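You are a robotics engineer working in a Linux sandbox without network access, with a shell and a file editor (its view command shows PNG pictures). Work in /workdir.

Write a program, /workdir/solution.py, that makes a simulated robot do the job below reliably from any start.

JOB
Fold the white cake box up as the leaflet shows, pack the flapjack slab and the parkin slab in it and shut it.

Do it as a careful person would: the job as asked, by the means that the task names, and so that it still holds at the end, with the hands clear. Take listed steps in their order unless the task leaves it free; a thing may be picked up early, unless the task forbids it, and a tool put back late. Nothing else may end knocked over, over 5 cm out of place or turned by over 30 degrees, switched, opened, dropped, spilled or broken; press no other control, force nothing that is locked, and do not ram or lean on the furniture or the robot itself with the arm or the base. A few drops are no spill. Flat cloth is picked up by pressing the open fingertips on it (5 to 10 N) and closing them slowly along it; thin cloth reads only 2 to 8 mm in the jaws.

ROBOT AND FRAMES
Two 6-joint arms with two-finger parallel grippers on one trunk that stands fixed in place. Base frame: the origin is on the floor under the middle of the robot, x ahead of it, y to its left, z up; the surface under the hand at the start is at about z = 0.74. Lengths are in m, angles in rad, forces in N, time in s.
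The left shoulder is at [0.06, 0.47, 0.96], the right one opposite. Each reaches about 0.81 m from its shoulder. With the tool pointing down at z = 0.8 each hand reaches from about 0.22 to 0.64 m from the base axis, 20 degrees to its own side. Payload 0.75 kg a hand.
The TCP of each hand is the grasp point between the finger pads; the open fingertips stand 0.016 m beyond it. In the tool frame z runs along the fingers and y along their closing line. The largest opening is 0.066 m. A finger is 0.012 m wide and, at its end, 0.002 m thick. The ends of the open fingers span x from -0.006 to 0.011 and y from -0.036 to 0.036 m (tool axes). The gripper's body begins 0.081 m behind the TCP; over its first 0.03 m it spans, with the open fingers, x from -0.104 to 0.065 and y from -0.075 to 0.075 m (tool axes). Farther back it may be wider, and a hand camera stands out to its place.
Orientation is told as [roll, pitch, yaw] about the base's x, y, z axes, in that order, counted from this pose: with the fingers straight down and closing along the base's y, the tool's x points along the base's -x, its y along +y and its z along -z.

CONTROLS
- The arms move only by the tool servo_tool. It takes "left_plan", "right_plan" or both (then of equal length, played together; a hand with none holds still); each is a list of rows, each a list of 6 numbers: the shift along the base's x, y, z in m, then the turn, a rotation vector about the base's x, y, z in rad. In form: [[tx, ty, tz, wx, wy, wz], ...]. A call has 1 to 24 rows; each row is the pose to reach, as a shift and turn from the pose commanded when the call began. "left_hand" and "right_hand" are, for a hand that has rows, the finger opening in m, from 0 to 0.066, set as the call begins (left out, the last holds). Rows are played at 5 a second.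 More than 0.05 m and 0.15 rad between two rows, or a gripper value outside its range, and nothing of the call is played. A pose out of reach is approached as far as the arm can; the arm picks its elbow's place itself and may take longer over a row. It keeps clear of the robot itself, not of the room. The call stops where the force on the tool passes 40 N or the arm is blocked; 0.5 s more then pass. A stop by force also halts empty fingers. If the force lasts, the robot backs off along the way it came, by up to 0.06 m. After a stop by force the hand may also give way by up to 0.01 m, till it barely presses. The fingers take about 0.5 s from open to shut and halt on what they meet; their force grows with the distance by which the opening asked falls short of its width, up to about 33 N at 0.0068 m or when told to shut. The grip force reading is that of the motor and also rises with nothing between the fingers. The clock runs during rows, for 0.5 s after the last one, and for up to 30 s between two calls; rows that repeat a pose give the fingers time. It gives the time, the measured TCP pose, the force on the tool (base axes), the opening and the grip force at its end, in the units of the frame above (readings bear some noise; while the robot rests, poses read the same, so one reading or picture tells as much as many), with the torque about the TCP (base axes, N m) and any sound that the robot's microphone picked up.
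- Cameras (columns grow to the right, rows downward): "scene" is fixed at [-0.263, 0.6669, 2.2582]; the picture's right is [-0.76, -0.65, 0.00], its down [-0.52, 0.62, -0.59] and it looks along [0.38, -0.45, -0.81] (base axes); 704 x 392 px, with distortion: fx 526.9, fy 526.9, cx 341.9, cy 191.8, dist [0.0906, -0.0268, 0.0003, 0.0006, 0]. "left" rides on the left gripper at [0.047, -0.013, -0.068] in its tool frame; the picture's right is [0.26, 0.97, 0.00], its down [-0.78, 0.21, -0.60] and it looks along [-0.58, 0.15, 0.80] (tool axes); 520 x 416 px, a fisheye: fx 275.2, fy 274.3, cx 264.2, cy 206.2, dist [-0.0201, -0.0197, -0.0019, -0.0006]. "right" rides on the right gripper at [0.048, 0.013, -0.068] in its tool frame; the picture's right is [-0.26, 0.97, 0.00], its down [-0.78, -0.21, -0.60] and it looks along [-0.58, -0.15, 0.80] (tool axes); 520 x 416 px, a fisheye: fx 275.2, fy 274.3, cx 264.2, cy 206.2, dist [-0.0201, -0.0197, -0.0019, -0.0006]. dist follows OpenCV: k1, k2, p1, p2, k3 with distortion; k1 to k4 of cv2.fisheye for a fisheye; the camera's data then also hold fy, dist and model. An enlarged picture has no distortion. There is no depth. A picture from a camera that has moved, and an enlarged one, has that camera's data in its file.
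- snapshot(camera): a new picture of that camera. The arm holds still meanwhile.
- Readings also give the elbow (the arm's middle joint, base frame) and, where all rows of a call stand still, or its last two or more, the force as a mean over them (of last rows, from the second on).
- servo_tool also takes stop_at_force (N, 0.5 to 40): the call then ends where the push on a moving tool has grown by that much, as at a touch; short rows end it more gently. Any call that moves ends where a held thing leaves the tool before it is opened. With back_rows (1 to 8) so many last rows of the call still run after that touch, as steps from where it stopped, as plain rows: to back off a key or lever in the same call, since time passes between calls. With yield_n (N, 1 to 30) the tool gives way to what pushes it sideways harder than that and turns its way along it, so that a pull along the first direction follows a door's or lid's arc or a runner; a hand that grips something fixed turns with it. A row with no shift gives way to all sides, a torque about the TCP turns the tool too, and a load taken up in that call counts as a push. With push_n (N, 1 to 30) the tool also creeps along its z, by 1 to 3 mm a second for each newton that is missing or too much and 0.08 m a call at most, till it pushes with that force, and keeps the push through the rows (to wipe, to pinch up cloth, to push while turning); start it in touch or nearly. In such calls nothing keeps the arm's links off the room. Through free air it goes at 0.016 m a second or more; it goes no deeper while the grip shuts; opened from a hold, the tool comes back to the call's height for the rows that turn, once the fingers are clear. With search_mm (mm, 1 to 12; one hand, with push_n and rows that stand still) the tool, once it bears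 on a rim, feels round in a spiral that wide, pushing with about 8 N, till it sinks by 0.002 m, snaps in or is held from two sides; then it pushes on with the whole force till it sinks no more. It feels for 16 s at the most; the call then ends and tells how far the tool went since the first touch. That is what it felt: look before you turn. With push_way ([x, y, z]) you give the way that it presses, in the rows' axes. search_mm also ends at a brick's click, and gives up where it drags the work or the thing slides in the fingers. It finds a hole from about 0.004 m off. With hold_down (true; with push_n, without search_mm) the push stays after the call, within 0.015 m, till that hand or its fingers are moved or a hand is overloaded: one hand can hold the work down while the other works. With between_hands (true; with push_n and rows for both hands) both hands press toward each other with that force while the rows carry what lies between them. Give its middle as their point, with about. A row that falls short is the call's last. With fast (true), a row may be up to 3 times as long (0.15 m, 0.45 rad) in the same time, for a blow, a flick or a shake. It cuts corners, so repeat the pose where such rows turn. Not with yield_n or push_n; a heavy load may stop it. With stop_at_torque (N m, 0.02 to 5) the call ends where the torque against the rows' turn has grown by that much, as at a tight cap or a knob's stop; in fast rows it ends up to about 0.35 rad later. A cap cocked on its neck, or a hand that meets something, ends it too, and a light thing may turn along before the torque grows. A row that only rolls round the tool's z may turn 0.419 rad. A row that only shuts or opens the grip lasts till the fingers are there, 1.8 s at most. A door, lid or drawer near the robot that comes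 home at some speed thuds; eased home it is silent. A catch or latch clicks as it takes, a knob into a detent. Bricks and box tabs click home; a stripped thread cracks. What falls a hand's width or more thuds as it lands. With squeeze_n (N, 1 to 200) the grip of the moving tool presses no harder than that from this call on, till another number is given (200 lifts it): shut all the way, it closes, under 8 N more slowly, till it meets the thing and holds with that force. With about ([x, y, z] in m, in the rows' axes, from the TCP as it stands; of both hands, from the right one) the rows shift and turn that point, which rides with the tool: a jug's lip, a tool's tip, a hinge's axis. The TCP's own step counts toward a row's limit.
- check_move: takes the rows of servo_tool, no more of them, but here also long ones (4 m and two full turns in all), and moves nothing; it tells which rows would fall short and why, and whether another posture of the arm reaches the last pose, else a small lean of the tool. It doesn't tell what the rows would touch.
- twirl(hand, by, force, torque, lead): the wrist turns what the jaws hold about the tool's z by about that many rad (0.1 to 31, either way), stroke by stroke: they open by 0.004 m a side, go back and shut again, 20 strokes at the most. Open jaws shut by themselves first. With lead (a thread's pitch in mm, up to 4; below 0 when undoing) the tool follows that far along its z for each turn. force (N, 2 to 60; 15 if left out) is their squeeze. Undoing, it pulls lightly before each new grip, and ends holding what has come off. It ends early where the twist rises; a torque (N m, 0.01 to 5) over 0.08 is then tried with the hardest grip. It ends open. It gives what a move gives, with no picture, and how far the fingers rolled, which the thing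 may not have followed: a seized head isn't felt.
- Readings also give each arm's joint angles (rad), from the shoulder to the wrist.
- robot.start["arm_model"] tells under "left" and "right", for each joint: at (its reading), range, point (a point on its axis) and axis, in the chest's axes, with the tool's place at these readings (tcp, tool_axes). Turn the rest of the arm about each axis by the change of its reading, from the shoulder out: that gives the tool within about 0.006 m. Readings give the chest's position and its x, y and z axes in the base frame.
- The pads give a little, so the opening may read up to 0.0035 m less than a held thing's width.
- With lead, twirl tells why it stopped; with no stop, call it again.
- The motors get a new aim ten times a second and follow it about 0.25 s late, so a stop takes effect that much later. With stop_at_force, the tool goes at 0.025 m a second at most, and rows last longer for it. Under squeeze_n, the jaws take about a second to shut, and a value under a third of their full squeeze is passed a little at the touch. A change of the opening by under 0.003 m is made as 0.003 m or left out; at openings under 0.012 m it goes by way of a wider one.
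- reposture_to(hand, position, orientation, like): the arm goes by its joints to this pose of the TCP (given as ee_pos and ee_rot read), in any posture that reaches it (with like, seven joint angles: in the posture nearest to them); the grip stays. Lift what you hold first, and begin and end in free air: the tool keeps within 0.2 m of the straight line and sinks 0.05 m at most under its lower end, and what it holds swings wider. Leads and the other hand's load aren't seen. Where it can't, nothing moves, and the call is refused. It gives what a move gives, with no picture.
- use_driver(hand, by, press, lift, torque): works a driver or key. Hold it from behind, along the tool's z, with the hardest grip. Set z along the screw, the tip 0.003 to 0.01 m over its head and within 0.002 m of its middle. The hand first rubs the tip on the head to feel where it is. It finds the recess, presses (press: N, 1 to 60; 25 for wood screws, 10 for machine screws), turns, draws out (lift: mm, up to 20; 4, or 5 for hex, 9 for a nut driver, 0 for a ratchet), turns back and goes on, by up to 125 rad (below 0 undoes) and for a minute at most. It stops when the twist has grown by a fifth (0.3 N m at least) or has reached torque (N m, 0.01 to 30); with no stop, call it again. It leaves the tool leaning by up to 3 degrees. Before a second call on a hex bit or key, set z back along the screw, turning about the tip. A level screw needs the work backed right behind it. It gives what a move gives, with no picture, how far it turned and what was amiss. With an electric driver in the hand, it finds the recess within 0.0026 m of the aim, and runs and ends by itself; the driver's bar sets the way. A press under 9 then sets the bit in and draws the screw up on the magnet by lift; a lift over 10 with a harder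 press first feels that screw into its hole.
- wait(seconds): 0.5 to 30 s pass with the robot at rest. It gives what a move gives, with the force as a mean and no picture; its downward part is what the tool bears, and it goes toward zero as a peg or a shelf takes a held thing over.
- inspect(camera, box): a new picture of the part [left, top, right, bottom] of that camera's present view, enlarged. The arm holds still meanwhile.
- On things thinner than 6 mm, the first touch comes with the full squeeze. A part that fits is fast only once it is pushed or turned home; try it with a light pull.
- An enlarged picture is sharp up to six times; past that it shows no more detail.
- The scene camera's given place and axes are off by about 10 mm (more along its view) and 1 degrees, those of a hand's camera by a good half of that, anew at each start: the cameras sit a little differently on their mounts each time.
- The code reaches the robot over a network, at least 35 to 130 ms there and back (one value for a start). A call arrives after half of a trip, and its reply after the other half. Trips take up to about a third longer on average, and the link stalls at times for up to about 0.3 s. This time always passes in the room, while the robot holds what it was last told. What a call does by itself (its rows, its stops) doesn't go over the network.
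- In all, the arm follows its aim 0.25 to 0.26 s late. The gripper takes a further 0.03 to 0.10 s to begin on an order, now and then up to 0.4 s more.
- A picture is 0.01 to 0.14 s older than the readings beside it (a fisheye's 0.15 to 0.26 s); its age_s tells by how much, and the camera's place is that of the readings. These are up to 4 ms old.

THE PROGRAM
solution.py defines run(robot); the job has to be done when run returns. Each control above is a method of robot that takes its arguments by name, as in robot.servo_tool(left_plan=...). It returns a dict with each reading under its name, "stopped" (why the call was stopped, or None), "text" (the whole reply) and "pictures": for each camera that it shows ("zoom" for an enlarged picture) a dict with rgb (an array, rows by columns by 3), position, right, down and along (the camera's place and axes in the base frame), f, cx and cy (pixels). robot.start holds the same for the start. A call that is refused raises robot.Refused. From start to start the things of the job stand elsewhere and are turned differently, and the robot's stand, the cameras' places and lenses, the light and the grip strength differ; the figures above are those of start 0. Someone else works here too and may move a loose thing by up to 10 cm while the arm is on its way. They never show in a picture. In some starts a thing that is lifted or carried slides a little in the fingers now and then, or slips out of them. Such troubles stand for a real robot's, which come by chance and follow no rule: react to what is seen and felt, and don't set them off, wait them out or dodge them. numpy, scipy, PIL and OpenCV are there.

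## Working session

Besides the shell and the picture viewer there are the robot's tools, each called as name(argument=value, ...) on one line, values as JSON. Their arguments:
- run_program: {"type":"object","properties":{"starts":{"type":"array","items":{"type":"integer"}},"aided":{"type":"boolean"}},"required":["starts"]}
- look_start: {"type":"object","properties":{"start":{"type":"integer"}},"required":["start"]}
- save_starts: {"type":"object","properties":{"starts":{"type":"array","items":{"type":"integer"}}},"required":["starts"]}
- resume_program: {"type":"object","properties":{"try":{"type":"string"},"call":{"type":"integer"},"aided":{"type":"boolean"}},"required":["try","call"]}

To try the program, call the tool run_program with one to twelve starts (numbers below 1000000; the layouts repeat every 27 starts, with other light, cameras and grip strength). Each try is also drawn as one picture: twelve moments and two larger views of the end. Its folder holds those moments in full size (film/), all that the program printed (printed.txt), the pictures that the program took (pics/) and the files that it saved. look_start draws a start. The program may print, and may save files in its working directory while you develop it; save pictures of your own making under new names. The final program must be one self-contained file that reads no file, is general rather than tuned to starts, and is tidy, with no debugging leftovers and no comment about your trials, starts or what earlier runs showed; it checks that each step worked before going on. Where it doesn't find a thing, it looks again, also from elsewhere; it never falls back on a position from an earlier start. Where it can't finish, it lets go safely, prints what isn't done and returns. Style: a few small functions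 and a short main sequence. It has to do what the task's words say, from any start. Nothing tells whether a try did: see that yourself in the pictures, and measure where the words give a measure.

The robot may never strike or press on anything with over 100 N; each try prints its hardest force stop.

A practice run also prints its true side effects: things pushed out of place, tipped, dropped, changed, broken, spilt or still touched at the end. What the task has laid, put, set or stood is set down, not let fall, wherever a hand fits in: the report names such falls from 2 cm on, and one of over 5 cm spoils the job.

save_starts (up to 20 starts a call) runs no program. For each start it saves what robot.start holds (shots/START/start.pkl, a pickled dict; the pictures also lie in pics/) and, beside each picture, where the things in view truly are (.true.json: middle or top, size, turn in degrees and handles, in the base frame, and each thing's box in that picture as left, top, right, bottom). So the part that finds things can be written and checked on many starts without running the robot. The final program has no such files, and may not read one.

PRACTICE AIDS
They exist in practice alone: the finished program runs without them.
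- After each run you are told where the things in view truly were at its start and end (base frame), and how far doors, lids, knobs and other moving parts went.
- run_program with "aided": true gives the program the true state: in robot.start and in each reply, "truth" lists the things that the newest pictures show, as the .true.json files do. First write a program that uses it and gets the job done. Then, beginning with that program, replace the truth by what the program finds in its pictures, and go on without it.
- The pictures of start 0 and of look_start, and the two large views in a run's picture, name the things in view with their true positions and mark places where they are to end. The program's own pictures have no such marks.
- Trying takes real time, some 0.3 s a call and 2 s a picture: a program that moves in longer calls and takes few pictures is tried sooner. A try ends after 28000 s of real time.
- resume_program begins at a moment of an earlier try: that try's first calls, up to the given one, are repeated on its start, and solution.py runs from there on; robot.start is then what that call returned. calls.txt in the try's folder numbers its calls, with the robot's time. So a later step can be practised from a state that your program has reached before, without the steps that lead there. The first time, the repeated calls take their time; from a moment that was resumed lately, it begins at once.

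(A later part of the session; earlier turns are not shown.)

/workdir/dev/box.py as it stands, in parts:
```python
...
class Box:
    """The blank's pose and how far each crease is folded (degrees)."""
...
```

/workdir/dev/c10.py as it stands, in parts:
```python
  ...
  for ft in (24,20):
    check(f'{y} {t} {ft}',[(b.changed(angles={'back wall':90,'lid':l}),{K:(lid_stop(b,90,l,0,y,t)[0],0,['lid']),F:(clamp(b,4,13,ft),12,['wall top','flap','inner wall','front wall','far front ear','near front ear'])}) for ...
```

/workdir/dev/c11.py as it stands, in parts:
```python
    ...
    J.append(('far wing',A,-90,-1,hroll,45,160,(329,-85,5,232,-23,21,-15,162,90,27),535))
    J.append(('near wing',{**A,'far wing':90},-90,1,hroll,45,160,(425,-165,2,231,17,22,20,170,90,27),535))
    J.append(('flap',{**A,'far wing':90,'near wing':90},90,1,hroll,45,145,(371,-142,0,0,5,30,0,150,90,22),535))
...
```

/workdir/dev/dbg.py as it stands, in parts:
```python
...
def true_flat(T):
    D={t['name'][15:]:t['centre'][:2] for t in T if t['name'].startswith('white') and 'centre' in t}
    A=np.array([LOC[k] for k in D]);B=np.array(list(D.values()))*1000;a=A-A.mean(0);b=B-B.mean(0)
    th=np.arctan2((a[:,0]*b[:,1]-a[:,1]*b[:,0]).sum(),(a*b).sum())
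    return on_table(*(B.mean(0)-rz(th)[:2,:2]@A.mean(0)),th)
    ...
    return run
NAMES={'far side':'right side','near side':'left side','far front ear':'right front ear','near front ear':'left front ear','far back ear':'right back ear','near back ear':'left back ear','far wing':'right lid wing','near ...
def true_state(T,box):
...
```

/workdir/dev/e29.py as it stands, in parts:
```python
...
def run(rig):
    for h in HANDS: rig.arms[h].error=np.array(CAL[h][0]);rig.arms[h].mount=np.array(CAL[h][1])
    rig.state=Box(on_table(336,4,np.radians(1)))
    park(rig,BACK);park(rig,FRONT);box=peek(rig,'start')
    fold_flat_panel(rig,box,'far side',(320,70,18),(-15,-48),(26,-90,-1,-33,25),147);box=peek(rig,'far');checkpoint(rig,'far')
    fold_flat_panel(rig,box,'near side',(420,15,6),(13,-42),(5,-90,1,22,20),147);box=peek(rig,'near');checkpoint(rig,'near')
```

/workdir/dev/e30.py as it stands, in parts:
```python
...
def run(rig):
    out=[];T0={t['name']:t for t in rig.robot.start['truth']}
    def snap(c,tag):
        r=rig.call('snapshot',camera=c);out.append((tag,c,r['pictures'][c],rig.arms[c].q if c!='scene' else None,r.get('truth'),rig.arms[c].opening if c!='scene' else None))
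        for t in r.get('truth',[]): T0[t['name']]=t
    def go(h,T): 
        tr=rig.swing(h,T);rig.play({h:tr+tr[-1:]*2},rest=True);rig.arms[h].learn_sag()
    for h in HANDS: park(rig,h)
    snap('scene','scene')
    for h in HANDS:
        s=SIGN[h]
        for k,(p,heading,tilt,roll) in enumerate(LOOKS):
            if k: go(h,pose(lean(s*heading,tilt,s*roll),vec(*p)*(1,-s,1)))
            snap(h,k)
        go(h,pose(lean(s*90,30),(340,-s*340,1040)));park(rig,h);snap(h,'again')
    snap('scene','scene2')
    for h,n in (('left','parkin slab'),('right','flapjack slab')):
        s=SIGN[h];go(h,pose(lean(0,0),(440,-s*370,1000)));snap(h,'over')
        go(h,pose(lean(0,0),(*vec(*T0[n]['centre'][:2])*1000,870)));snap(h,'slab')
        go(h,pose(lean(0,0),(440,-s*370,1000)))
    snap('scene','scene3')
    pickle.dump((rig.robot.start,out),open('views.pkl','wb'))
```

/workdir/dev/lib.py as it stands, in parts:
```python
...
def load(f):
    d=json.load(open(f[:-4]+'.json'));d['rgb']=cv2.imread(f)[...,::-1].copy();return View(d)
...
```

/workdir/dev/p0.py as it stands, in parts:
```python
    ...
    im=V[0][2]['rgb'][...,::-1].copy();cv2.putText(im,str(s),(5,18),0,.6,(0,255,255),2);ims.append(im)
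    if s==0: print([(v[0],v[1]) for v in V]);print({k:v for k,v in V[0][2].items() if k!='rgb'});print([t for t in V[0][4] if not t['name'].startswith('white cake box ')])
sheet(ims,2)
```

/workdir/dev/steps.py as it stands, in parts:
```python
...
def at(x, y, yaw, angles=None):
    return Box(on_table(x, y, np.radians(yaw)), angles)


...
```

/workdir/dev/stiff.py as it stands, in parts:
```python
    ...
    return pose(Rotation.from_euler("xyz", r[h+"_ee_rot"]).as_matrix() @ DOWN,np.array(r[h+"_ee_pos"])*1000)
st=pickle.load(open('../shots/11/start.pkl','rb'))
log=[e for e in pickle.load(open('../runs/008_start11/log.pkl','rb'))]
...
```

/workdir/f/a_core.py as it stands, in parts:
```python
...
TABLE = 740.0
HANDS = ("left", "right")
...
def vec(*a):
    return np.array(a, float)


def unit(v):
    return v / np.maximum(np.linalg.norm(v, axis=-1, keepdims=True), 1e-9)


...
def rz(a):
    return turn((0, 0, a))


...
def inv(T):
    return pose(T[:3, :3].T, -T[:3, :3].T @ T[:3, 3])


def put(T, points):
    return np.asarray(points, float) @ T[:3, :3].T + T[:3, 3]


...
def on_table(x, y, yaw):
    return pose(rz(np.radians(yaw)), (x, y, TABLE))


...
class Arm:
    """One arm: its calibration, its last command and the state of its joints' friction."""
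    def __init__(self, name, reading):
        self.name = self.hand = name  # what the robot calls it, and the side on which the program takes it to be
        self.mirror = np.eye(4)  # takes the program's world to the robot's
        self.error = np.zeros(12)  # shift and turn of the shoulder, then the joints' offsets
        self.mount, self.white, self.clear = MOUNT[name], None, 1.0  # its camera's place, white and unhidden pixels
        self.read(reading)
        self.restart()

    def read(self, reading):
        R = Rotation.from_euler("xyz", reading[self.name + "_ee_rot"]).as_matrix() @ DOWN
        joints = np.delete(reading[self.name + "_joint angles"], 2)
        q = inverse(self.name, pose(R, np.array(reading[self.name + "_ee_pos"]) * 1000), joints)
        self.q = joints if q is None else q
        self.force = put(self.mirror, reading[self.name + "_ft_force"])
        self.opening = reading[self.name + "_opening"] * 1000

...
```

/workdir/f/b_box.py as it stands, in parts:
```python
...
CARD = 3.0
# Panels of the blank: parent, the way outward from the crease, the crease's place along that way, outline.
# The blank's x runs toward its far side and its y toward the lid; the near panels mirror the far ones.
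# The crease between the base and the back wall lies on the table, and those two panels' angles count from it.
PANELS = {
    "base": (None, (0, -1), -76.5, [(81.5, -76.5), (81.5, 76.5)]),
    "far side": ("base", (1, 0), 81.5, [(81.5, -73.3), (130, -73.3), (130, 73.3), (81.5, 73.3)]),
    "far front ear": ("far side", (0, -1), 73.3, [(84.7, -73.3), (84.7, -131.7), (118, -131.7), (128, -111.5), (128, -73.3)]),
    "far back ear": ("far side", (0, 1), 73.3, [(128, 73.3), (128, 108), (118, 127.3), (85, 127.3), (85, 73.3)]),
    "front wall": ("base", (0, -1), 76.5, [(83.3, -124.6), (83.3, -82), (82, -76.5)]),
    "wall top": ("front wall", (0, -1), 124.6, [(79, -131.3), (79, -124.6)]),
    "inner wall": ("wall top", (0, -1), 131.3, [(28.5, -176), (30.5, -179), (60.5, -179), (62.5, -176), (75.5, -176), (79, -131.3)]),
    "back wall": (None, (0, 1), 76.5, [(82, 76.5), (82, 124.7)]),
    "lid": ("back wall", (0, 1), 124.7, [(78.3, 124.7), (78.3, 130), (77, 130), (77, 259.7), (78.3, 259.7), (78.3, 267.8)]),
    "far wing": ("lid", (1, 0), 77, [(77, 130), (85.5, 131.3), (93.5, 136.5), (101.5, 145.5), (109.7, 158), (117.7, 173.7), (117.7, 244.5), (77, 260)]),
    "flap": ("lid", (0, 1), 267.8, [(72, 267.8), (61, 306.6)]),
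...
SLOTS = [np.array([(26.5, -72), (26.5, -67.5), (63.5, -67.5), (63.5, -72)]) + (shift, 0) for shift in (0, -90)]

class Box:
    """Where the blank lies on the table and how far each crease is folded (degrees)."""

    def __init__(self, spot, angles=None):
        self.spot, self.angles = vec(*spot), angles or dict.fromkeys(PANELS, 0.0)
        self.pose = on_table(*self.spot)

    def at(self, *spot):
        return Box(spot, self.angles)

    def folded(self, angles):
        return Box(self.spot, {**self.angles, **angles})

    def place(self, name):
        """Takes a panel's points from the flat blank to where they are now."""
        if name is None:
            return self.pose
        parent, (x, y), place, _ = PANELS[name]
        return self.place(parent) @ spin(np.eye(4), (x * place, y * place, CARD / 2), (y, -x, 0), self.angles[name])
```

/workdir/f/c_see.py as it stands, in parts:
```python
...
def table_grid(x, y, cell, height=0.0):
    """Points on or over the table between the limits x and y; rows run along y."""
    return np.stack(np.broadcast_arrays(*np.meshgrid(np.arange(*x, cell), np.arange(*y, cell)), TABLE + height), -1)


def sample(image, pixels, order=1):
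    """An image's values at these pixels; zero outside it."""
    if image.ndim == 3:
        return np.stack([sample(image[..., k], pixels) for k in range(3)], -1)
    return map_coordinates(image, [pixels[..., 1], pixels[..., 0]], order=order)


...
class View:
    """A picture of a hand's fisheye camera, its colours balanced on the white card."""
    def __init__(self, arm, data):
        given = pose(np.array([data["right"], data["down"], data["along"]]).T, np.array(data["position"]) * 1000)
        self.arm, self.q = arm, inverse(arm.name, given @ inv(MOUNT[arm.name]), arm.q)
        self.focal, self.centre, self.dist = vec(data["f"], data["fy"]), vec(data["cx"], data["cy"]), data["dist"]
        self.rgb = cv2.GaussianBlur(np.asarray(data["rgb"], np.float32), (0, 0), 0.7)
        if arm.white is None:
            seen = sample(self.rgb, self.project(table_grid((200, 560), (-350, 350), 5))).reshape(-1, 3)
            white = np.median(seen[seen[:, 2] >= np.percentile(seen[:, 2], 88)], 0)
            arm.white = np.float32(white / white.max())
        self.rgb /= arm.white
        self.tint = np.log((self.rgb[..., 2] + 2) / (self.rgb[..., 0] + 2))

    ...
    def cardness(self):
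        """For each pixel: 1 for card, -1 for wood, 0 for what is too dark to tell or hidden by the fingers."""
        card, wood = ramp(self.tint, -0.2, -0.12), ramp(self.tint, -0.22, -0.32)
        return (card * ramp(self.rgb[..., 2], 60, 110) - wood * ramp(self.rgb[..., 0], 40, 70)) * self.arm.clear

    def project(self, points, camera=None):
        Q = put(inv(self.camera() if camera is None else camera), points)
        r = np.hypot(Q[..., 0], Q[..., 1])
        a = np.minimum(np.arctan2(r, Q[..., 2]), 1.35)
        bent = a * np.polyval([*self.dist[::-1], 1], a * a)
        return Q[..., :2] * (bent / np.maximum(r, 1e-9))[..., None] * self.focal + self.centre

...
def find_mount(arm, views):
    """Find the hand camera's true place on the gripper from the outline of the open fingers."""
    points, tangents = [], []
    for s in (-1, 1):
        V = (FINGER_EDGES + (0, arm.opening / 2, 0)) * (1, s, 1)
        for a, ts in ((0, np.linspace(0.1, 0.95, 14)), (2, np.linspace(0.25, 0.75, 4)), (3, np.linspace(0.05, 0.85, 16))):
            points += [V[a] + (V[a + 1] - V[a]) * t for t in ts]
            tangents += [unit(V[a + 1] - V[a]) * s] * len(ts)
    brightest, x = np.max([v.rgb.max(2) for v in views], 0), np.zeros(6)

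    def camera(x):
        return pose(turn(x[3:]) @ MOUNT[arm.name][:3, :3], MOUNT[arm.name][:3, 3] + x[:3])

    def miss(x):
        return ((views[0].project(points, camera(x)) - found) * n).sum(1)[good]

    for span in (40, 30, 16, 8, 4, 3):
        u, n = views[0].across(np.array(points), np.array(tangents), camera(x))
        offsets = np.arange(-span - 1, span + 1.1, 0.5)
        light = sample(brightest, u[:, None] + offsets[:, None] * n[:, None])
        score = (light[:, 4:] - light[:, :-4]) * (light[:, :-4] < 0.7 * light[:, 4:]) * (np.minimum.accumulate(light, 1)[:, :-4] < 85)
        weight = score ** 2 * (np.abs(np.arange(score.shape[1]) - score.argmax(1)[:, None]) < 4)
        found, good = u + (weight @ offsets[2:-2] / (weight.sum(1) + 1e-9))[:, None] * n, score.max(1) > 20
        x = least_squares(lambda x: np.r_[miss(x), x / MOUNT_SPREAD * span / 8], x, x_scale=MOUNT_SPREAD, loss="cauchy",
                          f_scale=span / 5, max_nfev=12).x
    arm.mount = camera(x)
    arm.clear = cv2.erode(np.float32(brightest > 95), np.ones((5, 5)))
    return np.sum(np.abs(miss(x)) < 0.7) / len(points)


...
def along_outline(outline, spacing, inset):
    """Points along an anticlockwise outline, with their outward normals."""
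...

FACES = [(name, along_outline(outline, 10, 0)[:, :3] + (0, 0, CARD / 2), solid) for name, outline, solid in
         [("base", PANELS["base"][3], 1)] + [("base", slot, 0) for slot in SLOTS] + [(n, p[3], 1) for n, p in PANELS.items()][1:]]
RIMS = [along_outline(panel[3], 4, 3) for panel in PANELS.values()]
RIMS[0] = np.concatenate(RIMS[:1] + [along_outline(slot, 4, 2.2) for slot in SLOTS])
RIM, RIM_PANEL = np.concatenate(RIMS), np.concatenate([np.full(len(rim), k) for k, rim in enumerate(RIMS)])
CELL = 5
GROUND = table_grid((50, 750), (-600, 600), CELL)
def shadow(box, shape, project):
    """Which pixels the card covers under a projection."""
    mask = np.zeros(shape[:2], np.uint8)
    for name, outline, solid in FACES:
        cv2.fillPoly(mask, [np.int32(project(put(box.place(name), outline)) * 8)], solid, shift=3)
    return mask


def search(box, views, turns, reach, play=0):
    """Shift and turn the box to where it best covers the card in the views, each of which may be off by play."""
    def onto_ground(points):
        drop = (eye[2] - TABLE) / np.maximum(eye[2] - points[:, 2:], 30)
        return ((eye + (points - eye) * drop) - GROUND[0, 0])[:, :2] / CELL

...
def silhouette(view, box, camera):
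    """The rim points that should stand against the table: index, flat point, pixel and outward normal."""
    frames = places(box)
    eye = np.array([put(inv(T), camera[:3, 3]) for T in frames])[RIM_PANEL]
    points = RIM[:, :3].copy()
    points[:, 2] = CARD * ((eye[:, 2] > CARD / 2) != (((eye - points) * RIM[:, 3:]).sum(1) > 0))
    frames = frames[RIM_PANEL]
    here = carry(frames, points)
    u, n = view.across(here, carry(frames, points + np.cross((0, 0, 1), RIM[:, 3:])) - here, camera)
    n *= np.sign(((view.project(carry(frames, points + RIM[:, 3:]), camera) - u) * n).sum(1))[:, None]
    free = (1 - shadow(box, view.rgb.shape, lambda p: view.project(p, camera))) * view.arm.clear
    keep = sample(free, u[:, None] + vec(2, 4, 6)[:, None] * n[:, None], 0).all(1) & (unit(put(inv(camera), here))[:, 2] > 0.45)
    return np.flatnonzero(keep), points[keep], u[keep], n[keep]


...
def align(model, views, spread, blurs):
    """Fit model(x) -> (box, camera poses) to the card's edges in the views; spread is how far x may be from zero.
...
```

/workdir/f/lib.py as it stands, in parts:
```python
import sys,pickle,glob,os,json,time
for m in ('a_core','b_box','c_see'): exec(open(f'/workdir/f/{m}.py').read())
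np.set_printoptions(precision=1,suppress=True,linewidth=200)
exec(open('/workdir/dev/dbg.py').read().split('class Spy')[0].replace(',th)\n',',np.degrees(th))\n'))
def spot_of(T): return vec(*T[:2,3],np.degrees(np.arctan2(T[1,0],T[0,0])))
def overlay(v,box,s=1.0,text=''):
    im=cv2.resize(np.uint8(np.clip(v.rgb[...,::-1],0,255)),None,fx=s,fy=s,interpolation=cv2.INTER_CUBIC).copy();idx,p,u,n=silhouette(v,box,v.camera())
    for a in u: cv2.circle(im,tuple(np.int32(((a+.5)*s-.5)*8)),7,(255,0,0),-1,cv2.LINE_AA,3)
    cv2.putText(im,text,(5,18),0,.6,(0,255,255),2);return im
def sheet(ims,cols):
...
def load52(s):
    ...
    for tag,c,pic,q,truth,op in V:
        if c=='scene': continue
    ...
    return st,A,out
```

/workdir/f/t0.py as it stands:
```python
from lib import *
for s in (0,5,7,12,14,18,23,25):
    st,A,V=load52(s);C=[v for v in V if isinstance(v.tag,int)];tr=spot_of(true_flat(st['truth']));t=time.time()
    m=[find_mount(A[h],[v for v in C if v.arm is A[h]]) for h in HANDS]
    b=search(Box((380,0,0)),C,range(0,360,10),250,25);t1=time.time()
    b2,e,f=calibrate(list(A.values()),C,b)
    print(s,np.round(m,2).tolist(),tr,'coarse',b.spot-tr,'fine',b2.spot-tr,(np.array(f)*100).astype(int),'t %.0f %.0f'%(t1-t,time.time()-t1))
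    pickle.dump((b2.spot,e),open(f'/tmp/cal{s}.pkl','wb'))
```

View /tmp/m.png

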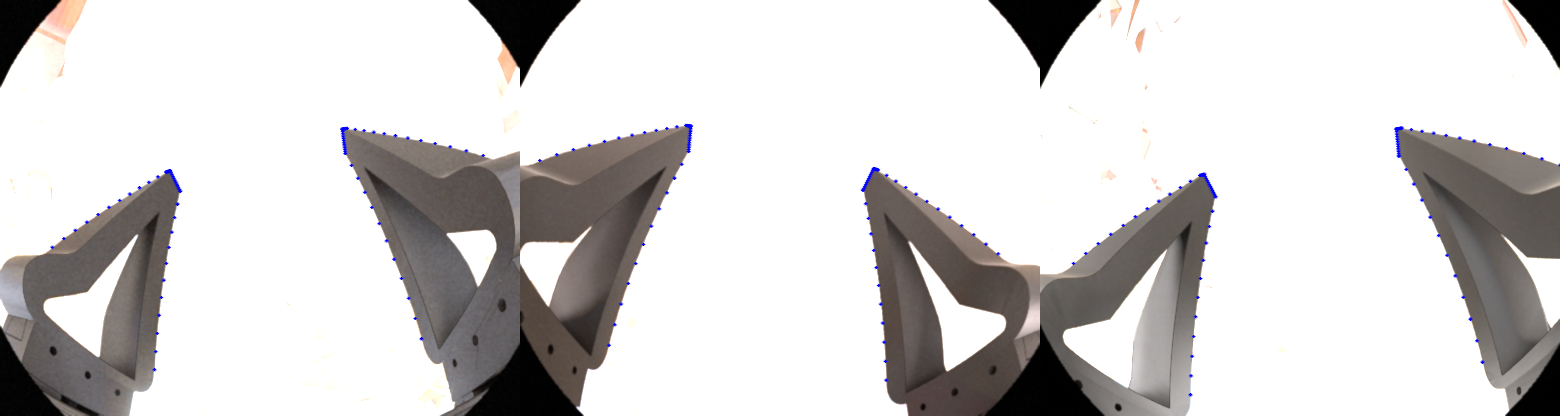

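```bash
cd /workdir/f; sed -i 's/\[:, :-4\] < 85)/[:, :-4] < 135)/; s/brightest > 95/brightest > 125/' c_see.py
cat >> c_see.py <<'E'


def cover(box, views, maps):
    """How much more card than wood the box covers in the views' maps of cardness."""
    return sum((shadow(box, m.shape, lambda p: view.project(p, camera)) * m).sum()
               for view, m in zip(views, maps) for camera in [view.camera()])


def track(box, views, doubts):
    """The box as the views show it. doubts tells by how many degrees each panel may be off its angle in box."""
    def model(x):
        angles = {name: box.angles[name] + d for name, d in zip(doubts, x[3:])}
        return box.at(*(box.spot + x[:3])).folded(angles), [view.camera() for view in views]

    maps, expected = [view.cardness() for view in views], box.angles
    for turns, reach in ((range(-40, 41, 4), 130), (range(-4, 5, 2), 20)):
        box = search(box, views, turns, reach)
        for name in [name for name in doubts if doubts[name] > 10]:
            trials = [box.folded({name: a}) for a in np.arange(0, 121, 4.0)]
            box = max(trials, key=lambda b: cover(b, views, maps) - 15 * ((b.angles[name] - expected[name]) / doubts[name]) ** 2)
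    x, found = align(model, views, np.r_[8, 8, 3, np.minimum(list(doubts.values()), 6)], (4, 2.5, 1.5, 1, 1))
    return model(x)[0], found
E
cat > t2.py <<'E'
from lib import *
F=pickle.load(open('../dev/folded.pkl','rb'));n,d=pickle.load(open(glob.glob('../runs/008*/ck_cal.pkl')[0],'rb'))
n,d=pickle.load(open(glob.glob('../runs/029*/ck_near.pkl')[0],'rb'))
st=pickle.load(open('../shots/11/start.pkl','rb'));A={h:Arm(h,st) for h in HANDS}
for h in HANDS: A[h].error=d['arms'][h]['error'];A[h].mount=d['arms'][h]['mount']
def views(f):
    out=[]
    for x in f[2]:
        p=json.load(open(x['file'][:-4]+'.json'));p['rgb']=cv2.imread(x['file'])[...,::-1];A[x['hand']].q=x['q'];out.append(View(A[x['hand']],p))
    return out
get=lambda *k:[f for f in F if f[:2]==k][0]
views(get(51,40))
S={'far side':90,'near side':90};E={**S,'far front ear':90,'near front ear':90,'front wall':90,'wall top':90,'inner wall':90};B={**E,'far back ear':85,'near back ear':85}
W={**B,'far wing':88,'near wing':88,'flap':78}
tests=[((51,40),{},{}),((51,88),{'far side':85},{'far side':40}),((29,142),{'far side':85,'near side':85},{'far side':5,'near side':40}),((27,131),{'far side':85},{'far side':40}),((34,247),E,{'front wall':40}),
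((34,280),B,{'far back ear':40,'near back ear':40}),((40,314),{**B,'base':38},{'base':30}),((41,390),{**B,'base':38,'far wing':88},{'base':4,'far wing':40}),((40,353),{**B,'base':38,'far wing':88},{'base':4,'far wing':40}),
((43,401),{**W,'base':38,'flap':0},{'base':4,'near wing':40}),((44,442),{**W,'base':38},{'base':4,'flap':40}),((44,470),{**W,'back wall':38},{'back wall':30,'flap':5}),((46,556),{**W,'back wall':38},{'back wall':5,'flap':5}),
((50,620),{**W,'back wall':90,'lid':90},{'back wall':5,'lid':30}),((46,602),{**W,'back wall':90,'lid':90},{'back wall':30,'lid':30})]
ims=[];rng=np.random.default_rng(0)
for k,ang,doubts in tests:
    f=get(*k);V=views(f);T=f[3];ta=dict(f[4]);tilt=-np.degrees(np.arcsin(T[2,1]));ta['base']=tilt;ta['back wall']-=tilt
    c=put(T,(0,76.5,1.5));yaw=spot_of(T)[2];sp=vec(*(c[:2]-76.5*rz(np.radians(yaw))[:2,1]),yaw)
    t=time.time();b,found=track(Box(sp+rng.uniform(-1,1,3)*(70,70,15)).folded(ang),V,doubts)
    print(k,b.spot-sp,{n:(round(b.angles[n]),round(ta[n])) for n in doubts},np.round(found,2).tolist(),'%.1fs'%(time.time()-t))
    if k in((29,142),(34,280),(44,442),(46,556)):
        for v in V:
            u=np.clip(v.project(put(b.pose,(0,60,40))),(130,110),(390,306)).astype(int)*2;ims.append(overlay(v,b,2)[u[1]-220:u[1]+220,u[0]-220:u[0]+220])
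sheet(ims,4)
E
rm /tmp/m.png; python3 t2.py
```

```text
(51, 40) [-0.   0.   0.1] {} [0.95, 0.94] 0.3s
(51, 88) [-1.  -0.6 -0.1] {'far side': (85, 83)} [0.93, 0.78] 0.6s
(29, 142) [-0.4 -0.9  0.1] {'far side': (86, 81), 'near side': (83, 82)} [0.93, 0.94] 0.6s
(27, 131) [-0.7  1.8 -0. ] {'far side': (62, 60)} [0.63, 0.63] 0.6s
(34, 247) [-0.1 -0.7  0.2] {'front wall': (88, 89)} [0.96, 0.63] 0.5s
(34, 280) [ 0.6 -0.3  0.3] {'far back ear': (84, 86), 'near back ear': (83, 80)} [0.53, 0.86] 0.7s
(40, 314) [-0.5 -0.3  0.4] {'base': (38, 38)} [0.5, 0.76] 0.5s
(41, 390) [-0.9 -3.   0.1] {'base': (38, 37), 'far wing': (92, 88)} [0.9, 0.84] 0.5s
(40, 353) [-0.2 -1.2  0.1] {'base': (37, 37), 'far wing': (92, 0)} [0.9, 0.84] 0.5s
(43, 401) [-2.1 -4.7  0.4] {'base': (38, 37), 'near wing': (122, 90)} [0.94, 0.83] 0.5s
(44, 442) [-0.9 -4.1  0.1] {'base': (37, 37), 'flap': (106, 75)} [0.78, 0.8] 0.5s
(44, 470) [-0.6  2.5 -0.3] {'back wall': (36, 36), 'flap': (78, 75)} [0.94, 0.47] 0.5s
(46, 556) [ 0.3 -1.8  0.2] {'back wall': (35, 36), 'flap': (77, 75)} [0.97, 0.93] 0.3s
(50, 620) [-0.1 -0.2  0.5] {'back wall': (91, 87), 'lid': (96, 93)} [0.59, 0.8] 0.6s
(46, 602) [ 1.   1.3 -0.8] {'back wall': (30, 45), 'lid': (36, 23)} [0.04, 0.48] 0.8s
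```

View /tmp/m.png

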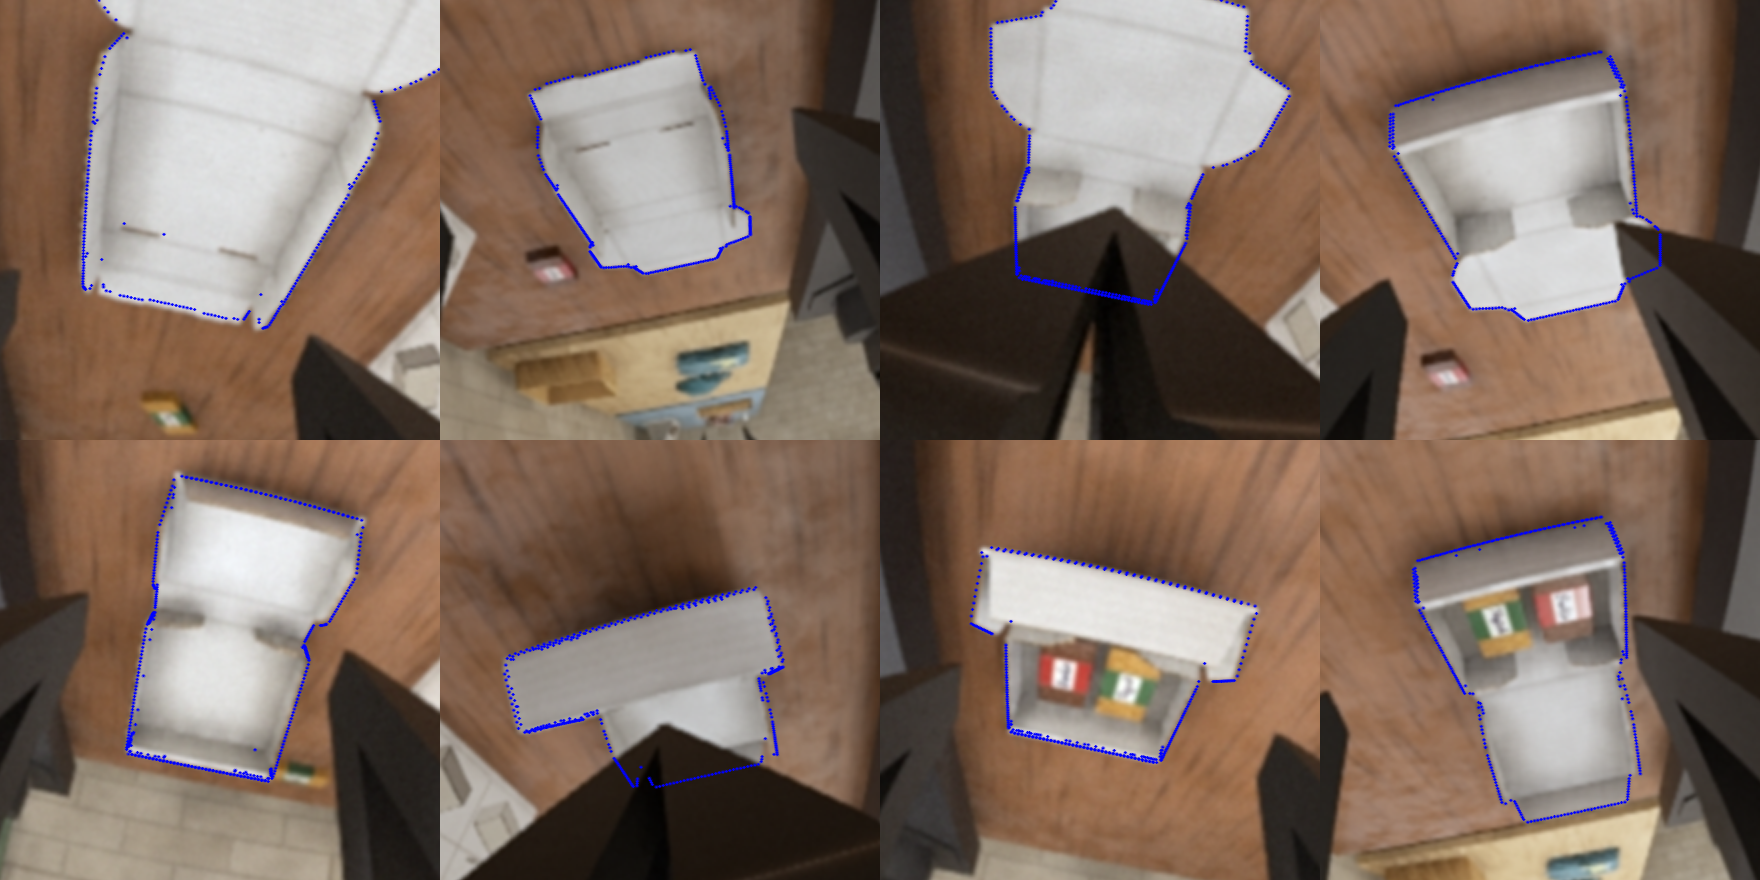

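```bash
cd /workdir/f; python3 - <<'E'
s=open('c_see.py').read()
def rep(a,b):
    global s
    assert s.count(a)==1,a
    s=s.replace(a,b)
rep('''FACES = [(name, along_outline(outline, 10, 0)[:, :3] + (0, 0, CARD / 2), solid) for name, outline, solid in
         [("base", PANELS["base"][3], 1)] + [("base", slot, 0) for slot in SLOTS] + [(n, p[3], 1) for n, p in PANELS.items()][1:]]
RIMS = [along_outline(panel[3], 4, 3) for panel in PANELS.values()]
RIMS[0] = np.concatenate(RIMS[:1] + [along_outline(slot, 4, 2.2) for slot in SLOTS])
''','''FACES = {name: along_outline(panel[3], 10, 0)[:, :3] for name, panel in PANELS.items()}
RIMS = [along_outline(panel[3], 4, 3) for panel in PANELS.values()]
''')
rep('''    for name, outline, solid in FACES:
        cv2.fillPoly(mask, [np.int32(project(put(box.place(name), outline)) * 8)], solid, shift=3)
''','''    for name, outline in FACES.items():
        for face in project(put(box.place(name), [outline, outline + (0, 0, CARD)])):
            cv2.fillPoly(mask, [np.int32(face * 8)], 1, shift=3)
''')
rep('''points[:, 2:], 30)
        return ((eye + (points - eye) * drop) - GROUND[0, 0])[:, :2] / CELL''','''points[..., 2:], 30)
        return ((eye + (points - eye) * drop) - GROUND[0, 0])[..., :2] / CELL''')
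rep('''    free = (1 - shadow(box, view.rgb.shape, lambda p: view.project(p, camera))) * view.arm.clear
    keep = sample(free, u[:, None] + vec(2, 4, 6)[:, None] * n[:, None], 0).all(1) & (unit(put(inv(camera), here))[:, 2] > 0.45)
''','''    free = 1 - shadow(box, np.multiply(view.rgb.shape, 3), lambda p: view.project(p, camera) * 3)
    beyond = u[:, None] + vec(0.7, 2, 4, 6)[:, None] * n[:, None]
    keep = (sample(free, beyond * 3, 0) * sample(view.arm.clear, beyond, 0)).all(1) & (unit(put(inv(camera), here))[:, 2] > 0.45)
''')
rep('''        self.rgb /= arm.white
''','''            arm.clear = np.ones(self.rgb.shape[:2], np.float32)
        self.rgb /= arm.white
''')
open('c_see.py','w').write(s)
s=open('a_core.py').read();rep('MOUNT[name], None, 1.0','MOUNT[name], None, None');open('a_core.py','w').write(s)
s=open('b_box.py').read();s=s.replace(s[s.index('SLOTS ='):s.index('\n\nclass Box')],'');open('b_box.py','w').write(s)
E
python3 t2.py; python3 t0.py | cut -c1-150
cat > t3.py <<'E'
from lib import *
ims=[]
for s in (0,5,7,12,14,18,23,25):
    st,A,V=load52(s);C=[v for v in V if isinstance(v.tag,int)];sp,e=pickle.load(open(f'/tmp/cal{s}.pkl','rb'));off=sp-spot_of(true_flat(st['truth']))
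    for h,x,n in zip(HANDS,e,('parkin slab','flapjack slab')):
        find_mount(A[h],[v for v in C if v.arm is A[h]]);A[h].error=x
        v=[v for v in V if v.tag=='slab' and v.arm is A[h]][0];t=[t for t in v.truth if t['name']==n][0]
        T=on_table(*(vec(*t['centre'][:2])*1000+off[:2]),t['yaw']);G=table_grid((-80,80),(-50,50),.6,20)-(0,0,TABLE)
        im=np.uint8(np.clip(sample(v.rgb,v.project(put(T,G)))[...,::-1],0,255)).copy();cv2.rectangle(im,(int(25/.6),int(25/.6)),(int(135/.6),int(75/.6)),(255,0,0));ims.append(im)
sheet(ims,4)
for s in range(27):
    T=pickle.load(open(f'../shots/{s}/start.pkl','rb'));D={t['name']:t for f in glob.glob(f'../shots/{s}/**/*.true.json',recursive=True) for t in (lambda j:j if isinstance(j,list) else j['things'])(json.load(open(f)))}
    print(s,*[(np.int32(vec(*D[n]['centre'][:2])*1000).tolist(),int(D[n]['yaw'])) if n in D else None for n in ('white cake box','parkin slab','flapjack slab','box leaflet')])
E
rm /tmp/m.png; python3 t3.py
```

```text
(51, 40) [-0.   0.   0.1] {} [0.96, 0.95] 0.3s
(51, 88) [-1.1 -0.7 -0.1] {'far side': (86, 83)} [0.93, 0.78] 0.5s
(29, 142) [-0.5 -1.   0.1] {'far side': (86, 81), 'near side': (84, 82)} [0.95, 0.94] 0.5s
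(27, 131) [-0.7  1.9 -0. ] {'far side': (62, 60)} [0.63, 0.64] 0.6s
(34, 247) [-0.2  0.1  0.2] {'front wall': (89, 89)} [0.96, 0.6] 0.6s
(34, 280) [ 0.5 -0.2  0.3] {'far back ear': (84, 86), 'near back ear': (83, 80)} [0.6, 0.86] 0.8s
(40, 314) [-1.3 -0.1  0.2] {'base': (38, 38)} [0.55, 0.6] 0.6s
(41, 390) [-0.9 -2.2  0.1] {'base': (38, 37), 'far wing': (92, 88)} [0.88, 0.78] 0.6s
(40, 353) [-0.3 -0.5  0.1] {'base': (37, 37), 'far wing': (93, 0)} [0.87, 0.79] 0.6s
(43, 401) [-3.2 -4.2  0.1] {'base': (38, 37), 'near wing': (122, 90)} [0.95, 0.7] 0.6s
(44, 442) [-1.  -3.   0.1] {'base': (37, 37), 'flap': (76, 75)} [0.77, 0.68] 0.6s
(44, 470) [-0.3  2.5 -0.3] {'back wall': (36, 36), 'flap': (78, 75)} [0.88, 0.43] 0.6s
(46, 556) [ 0.2 -0.9  0.1] {'back wall': (35, 36), 'flap': (78, 75)} [0.96, 0.94] 0.3s
(50, 620) [-0.5 -0.5  0.5] {'back wall': (90, 87), 'lid': (97, 93)} [0.64, 0.72] 0.6s
(46, 602) [ 1.1  1.8 -0.6] {'back wall': (34, 45), 'lid': (29, 23)} [0.03, 0.46] 0.8s
0 [1.0, 1.0] [ 318.9 -126.3  -30.9] coarse [ -3.9  -3.7 360.9] fine [  4.7  -0.2 360.2] [95 75 78 79 92 75 92 94 84 93 93 92 93 89 86 88] t 3 3
5 [1.0, 1.0] [473.2 -15.1  -8.2] coarse [ -3.2   5.1 358.2] fine [ 13.9  -3.1 359.7] [96 94 94 93 95 92 94 95 96 95 94 95 95 92 94 96] t 3 3
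7 [1.0, 1.0] [ 325.9  154.5 -158. ] coarse [  4.1  -4.5 358. ] fine [  2.1   0.9 359.8] [87 94 93 92 92 82 91 84 79 76 69 72 80 67 92 91] t 3 3
12 [1.0, 1.0] [405.1 -85.4  41.7] coarse [-0.1  5.4 -1.7] fine [-0.6 -1.3  0.2] [81 92 88 93 94 78 91 86 86 79 69 86 90 73 94 93] t 3 3
14 [1.0, 1.0] [431.3  35.8 108.4] coarse [3.7 4.2 1.6] fine [-3.8 -1.4 -0.2] [81 86 80 93 92 71 93 91 79 91 86 91 94 74 93 81] t 3 3
18 [1.0, 1.0] [ 440.8 -113.    64.9] coarse [-0.8 -7.  -4.9] fine [-4.5 -0.2 -0.1] [73 79 73 83 86 53 87 77 75 81 66 85 88 70 91 77] t 3 3
23 [1.0, 1.0] [316.4 -16.1 -26.6] coarse [ -6.4   1.1 356.6] fine [  7.1  -2.1 360. ] [90 89 88 94 92 89 91 94 90 93 96 91 92 88 90 92] t 3 3
25 [1.0, 1.0] [ 316.5   56.7 -159.6] coarse [ -6.5  28.3 359.6] fine [  6.2  -6.6 359.6] [87 94 93 93 94 90 91 80 96 80 86 90 93 78 94 94] t 3 2
0 ([319, -126], -31) ([585, 229], 87) ([408, -459], -51) None
1 ([400, 31], 39) ([304, 388], 114) ([385, -275], -132) None
2 ([392, 70], -165) ([467, 364], -141) ([275, -322], -161) None
3 ([423, -49], 0) ([362, 371], 60) ([517, -402], 89) None
4 ([396, -109], -5) ([305, 370], -129) ([517, -426], -117) None
5 ([473, -15], -8) ([383, 352], 42) ([458, -288], -129) None
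6 ([384, -69], 0) ([569, 322], 42) ([555, -346], 44) None
7 ([326, 155], -158) ([587, 352], -70) ([391, -247], -146) None
8 ([478, -98], 23) ([546, 363], 58) ([482, -334], 161) None
9 ([450, -102], 23) ([540, 326], -47) ([342, -338], 3) None
10 ([354, -33], -32) ([297, 386], -76) ([295, -283], -45) None
11 ([336, 4], 1) ([545, 309], 88) ([413, -319], -60) None
12 ([405, -85], 42) ([498, 231], -92) ([329, -375], -51) None
13 ([496, -27], 5) ([362, 371], 34) ([422, -357], -164) None
14 ([431, 36], 108) ([440, 287], -109) ([528, -381], 112) None
15 ([435, -28], 126) ([453, 281], 63) ([340, -464], 83) None
16 ([400, -34], -164) ([362, 338], 63) ([337, -443], -12) None
17 ([289, -17], -8) ([489, 399], 82) ([438, -259], -165) None
18 ([441, -113], 65) ([355, 343], -2) ([500, -369], -59) None
19 ([347, 102], 23) ([522, 364], 152) ([358, -249], -88) None
20 ([470, -97], 19) ([467, 346], -61) ([564, -347], -44) None
21 ([382, 65], 130) ([407, 456], 51) ([510, -345], 52) None
22 ([392, -32], 16) ([504, 331], -102) ([414, -342], 114) None
23 ([316, -16], -27) ([251, 413], -105) ([494, -253], 76) None
24 ([426, 35], 5) ([551, 352], 132) ([443, -399], 51) None
25 ([317, 57], -160) ([431, 324], 2) ([496, -326], 169) None
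26 ([353, 7], 170) ([320, 476], 157) ([550, -246], -137) None
```

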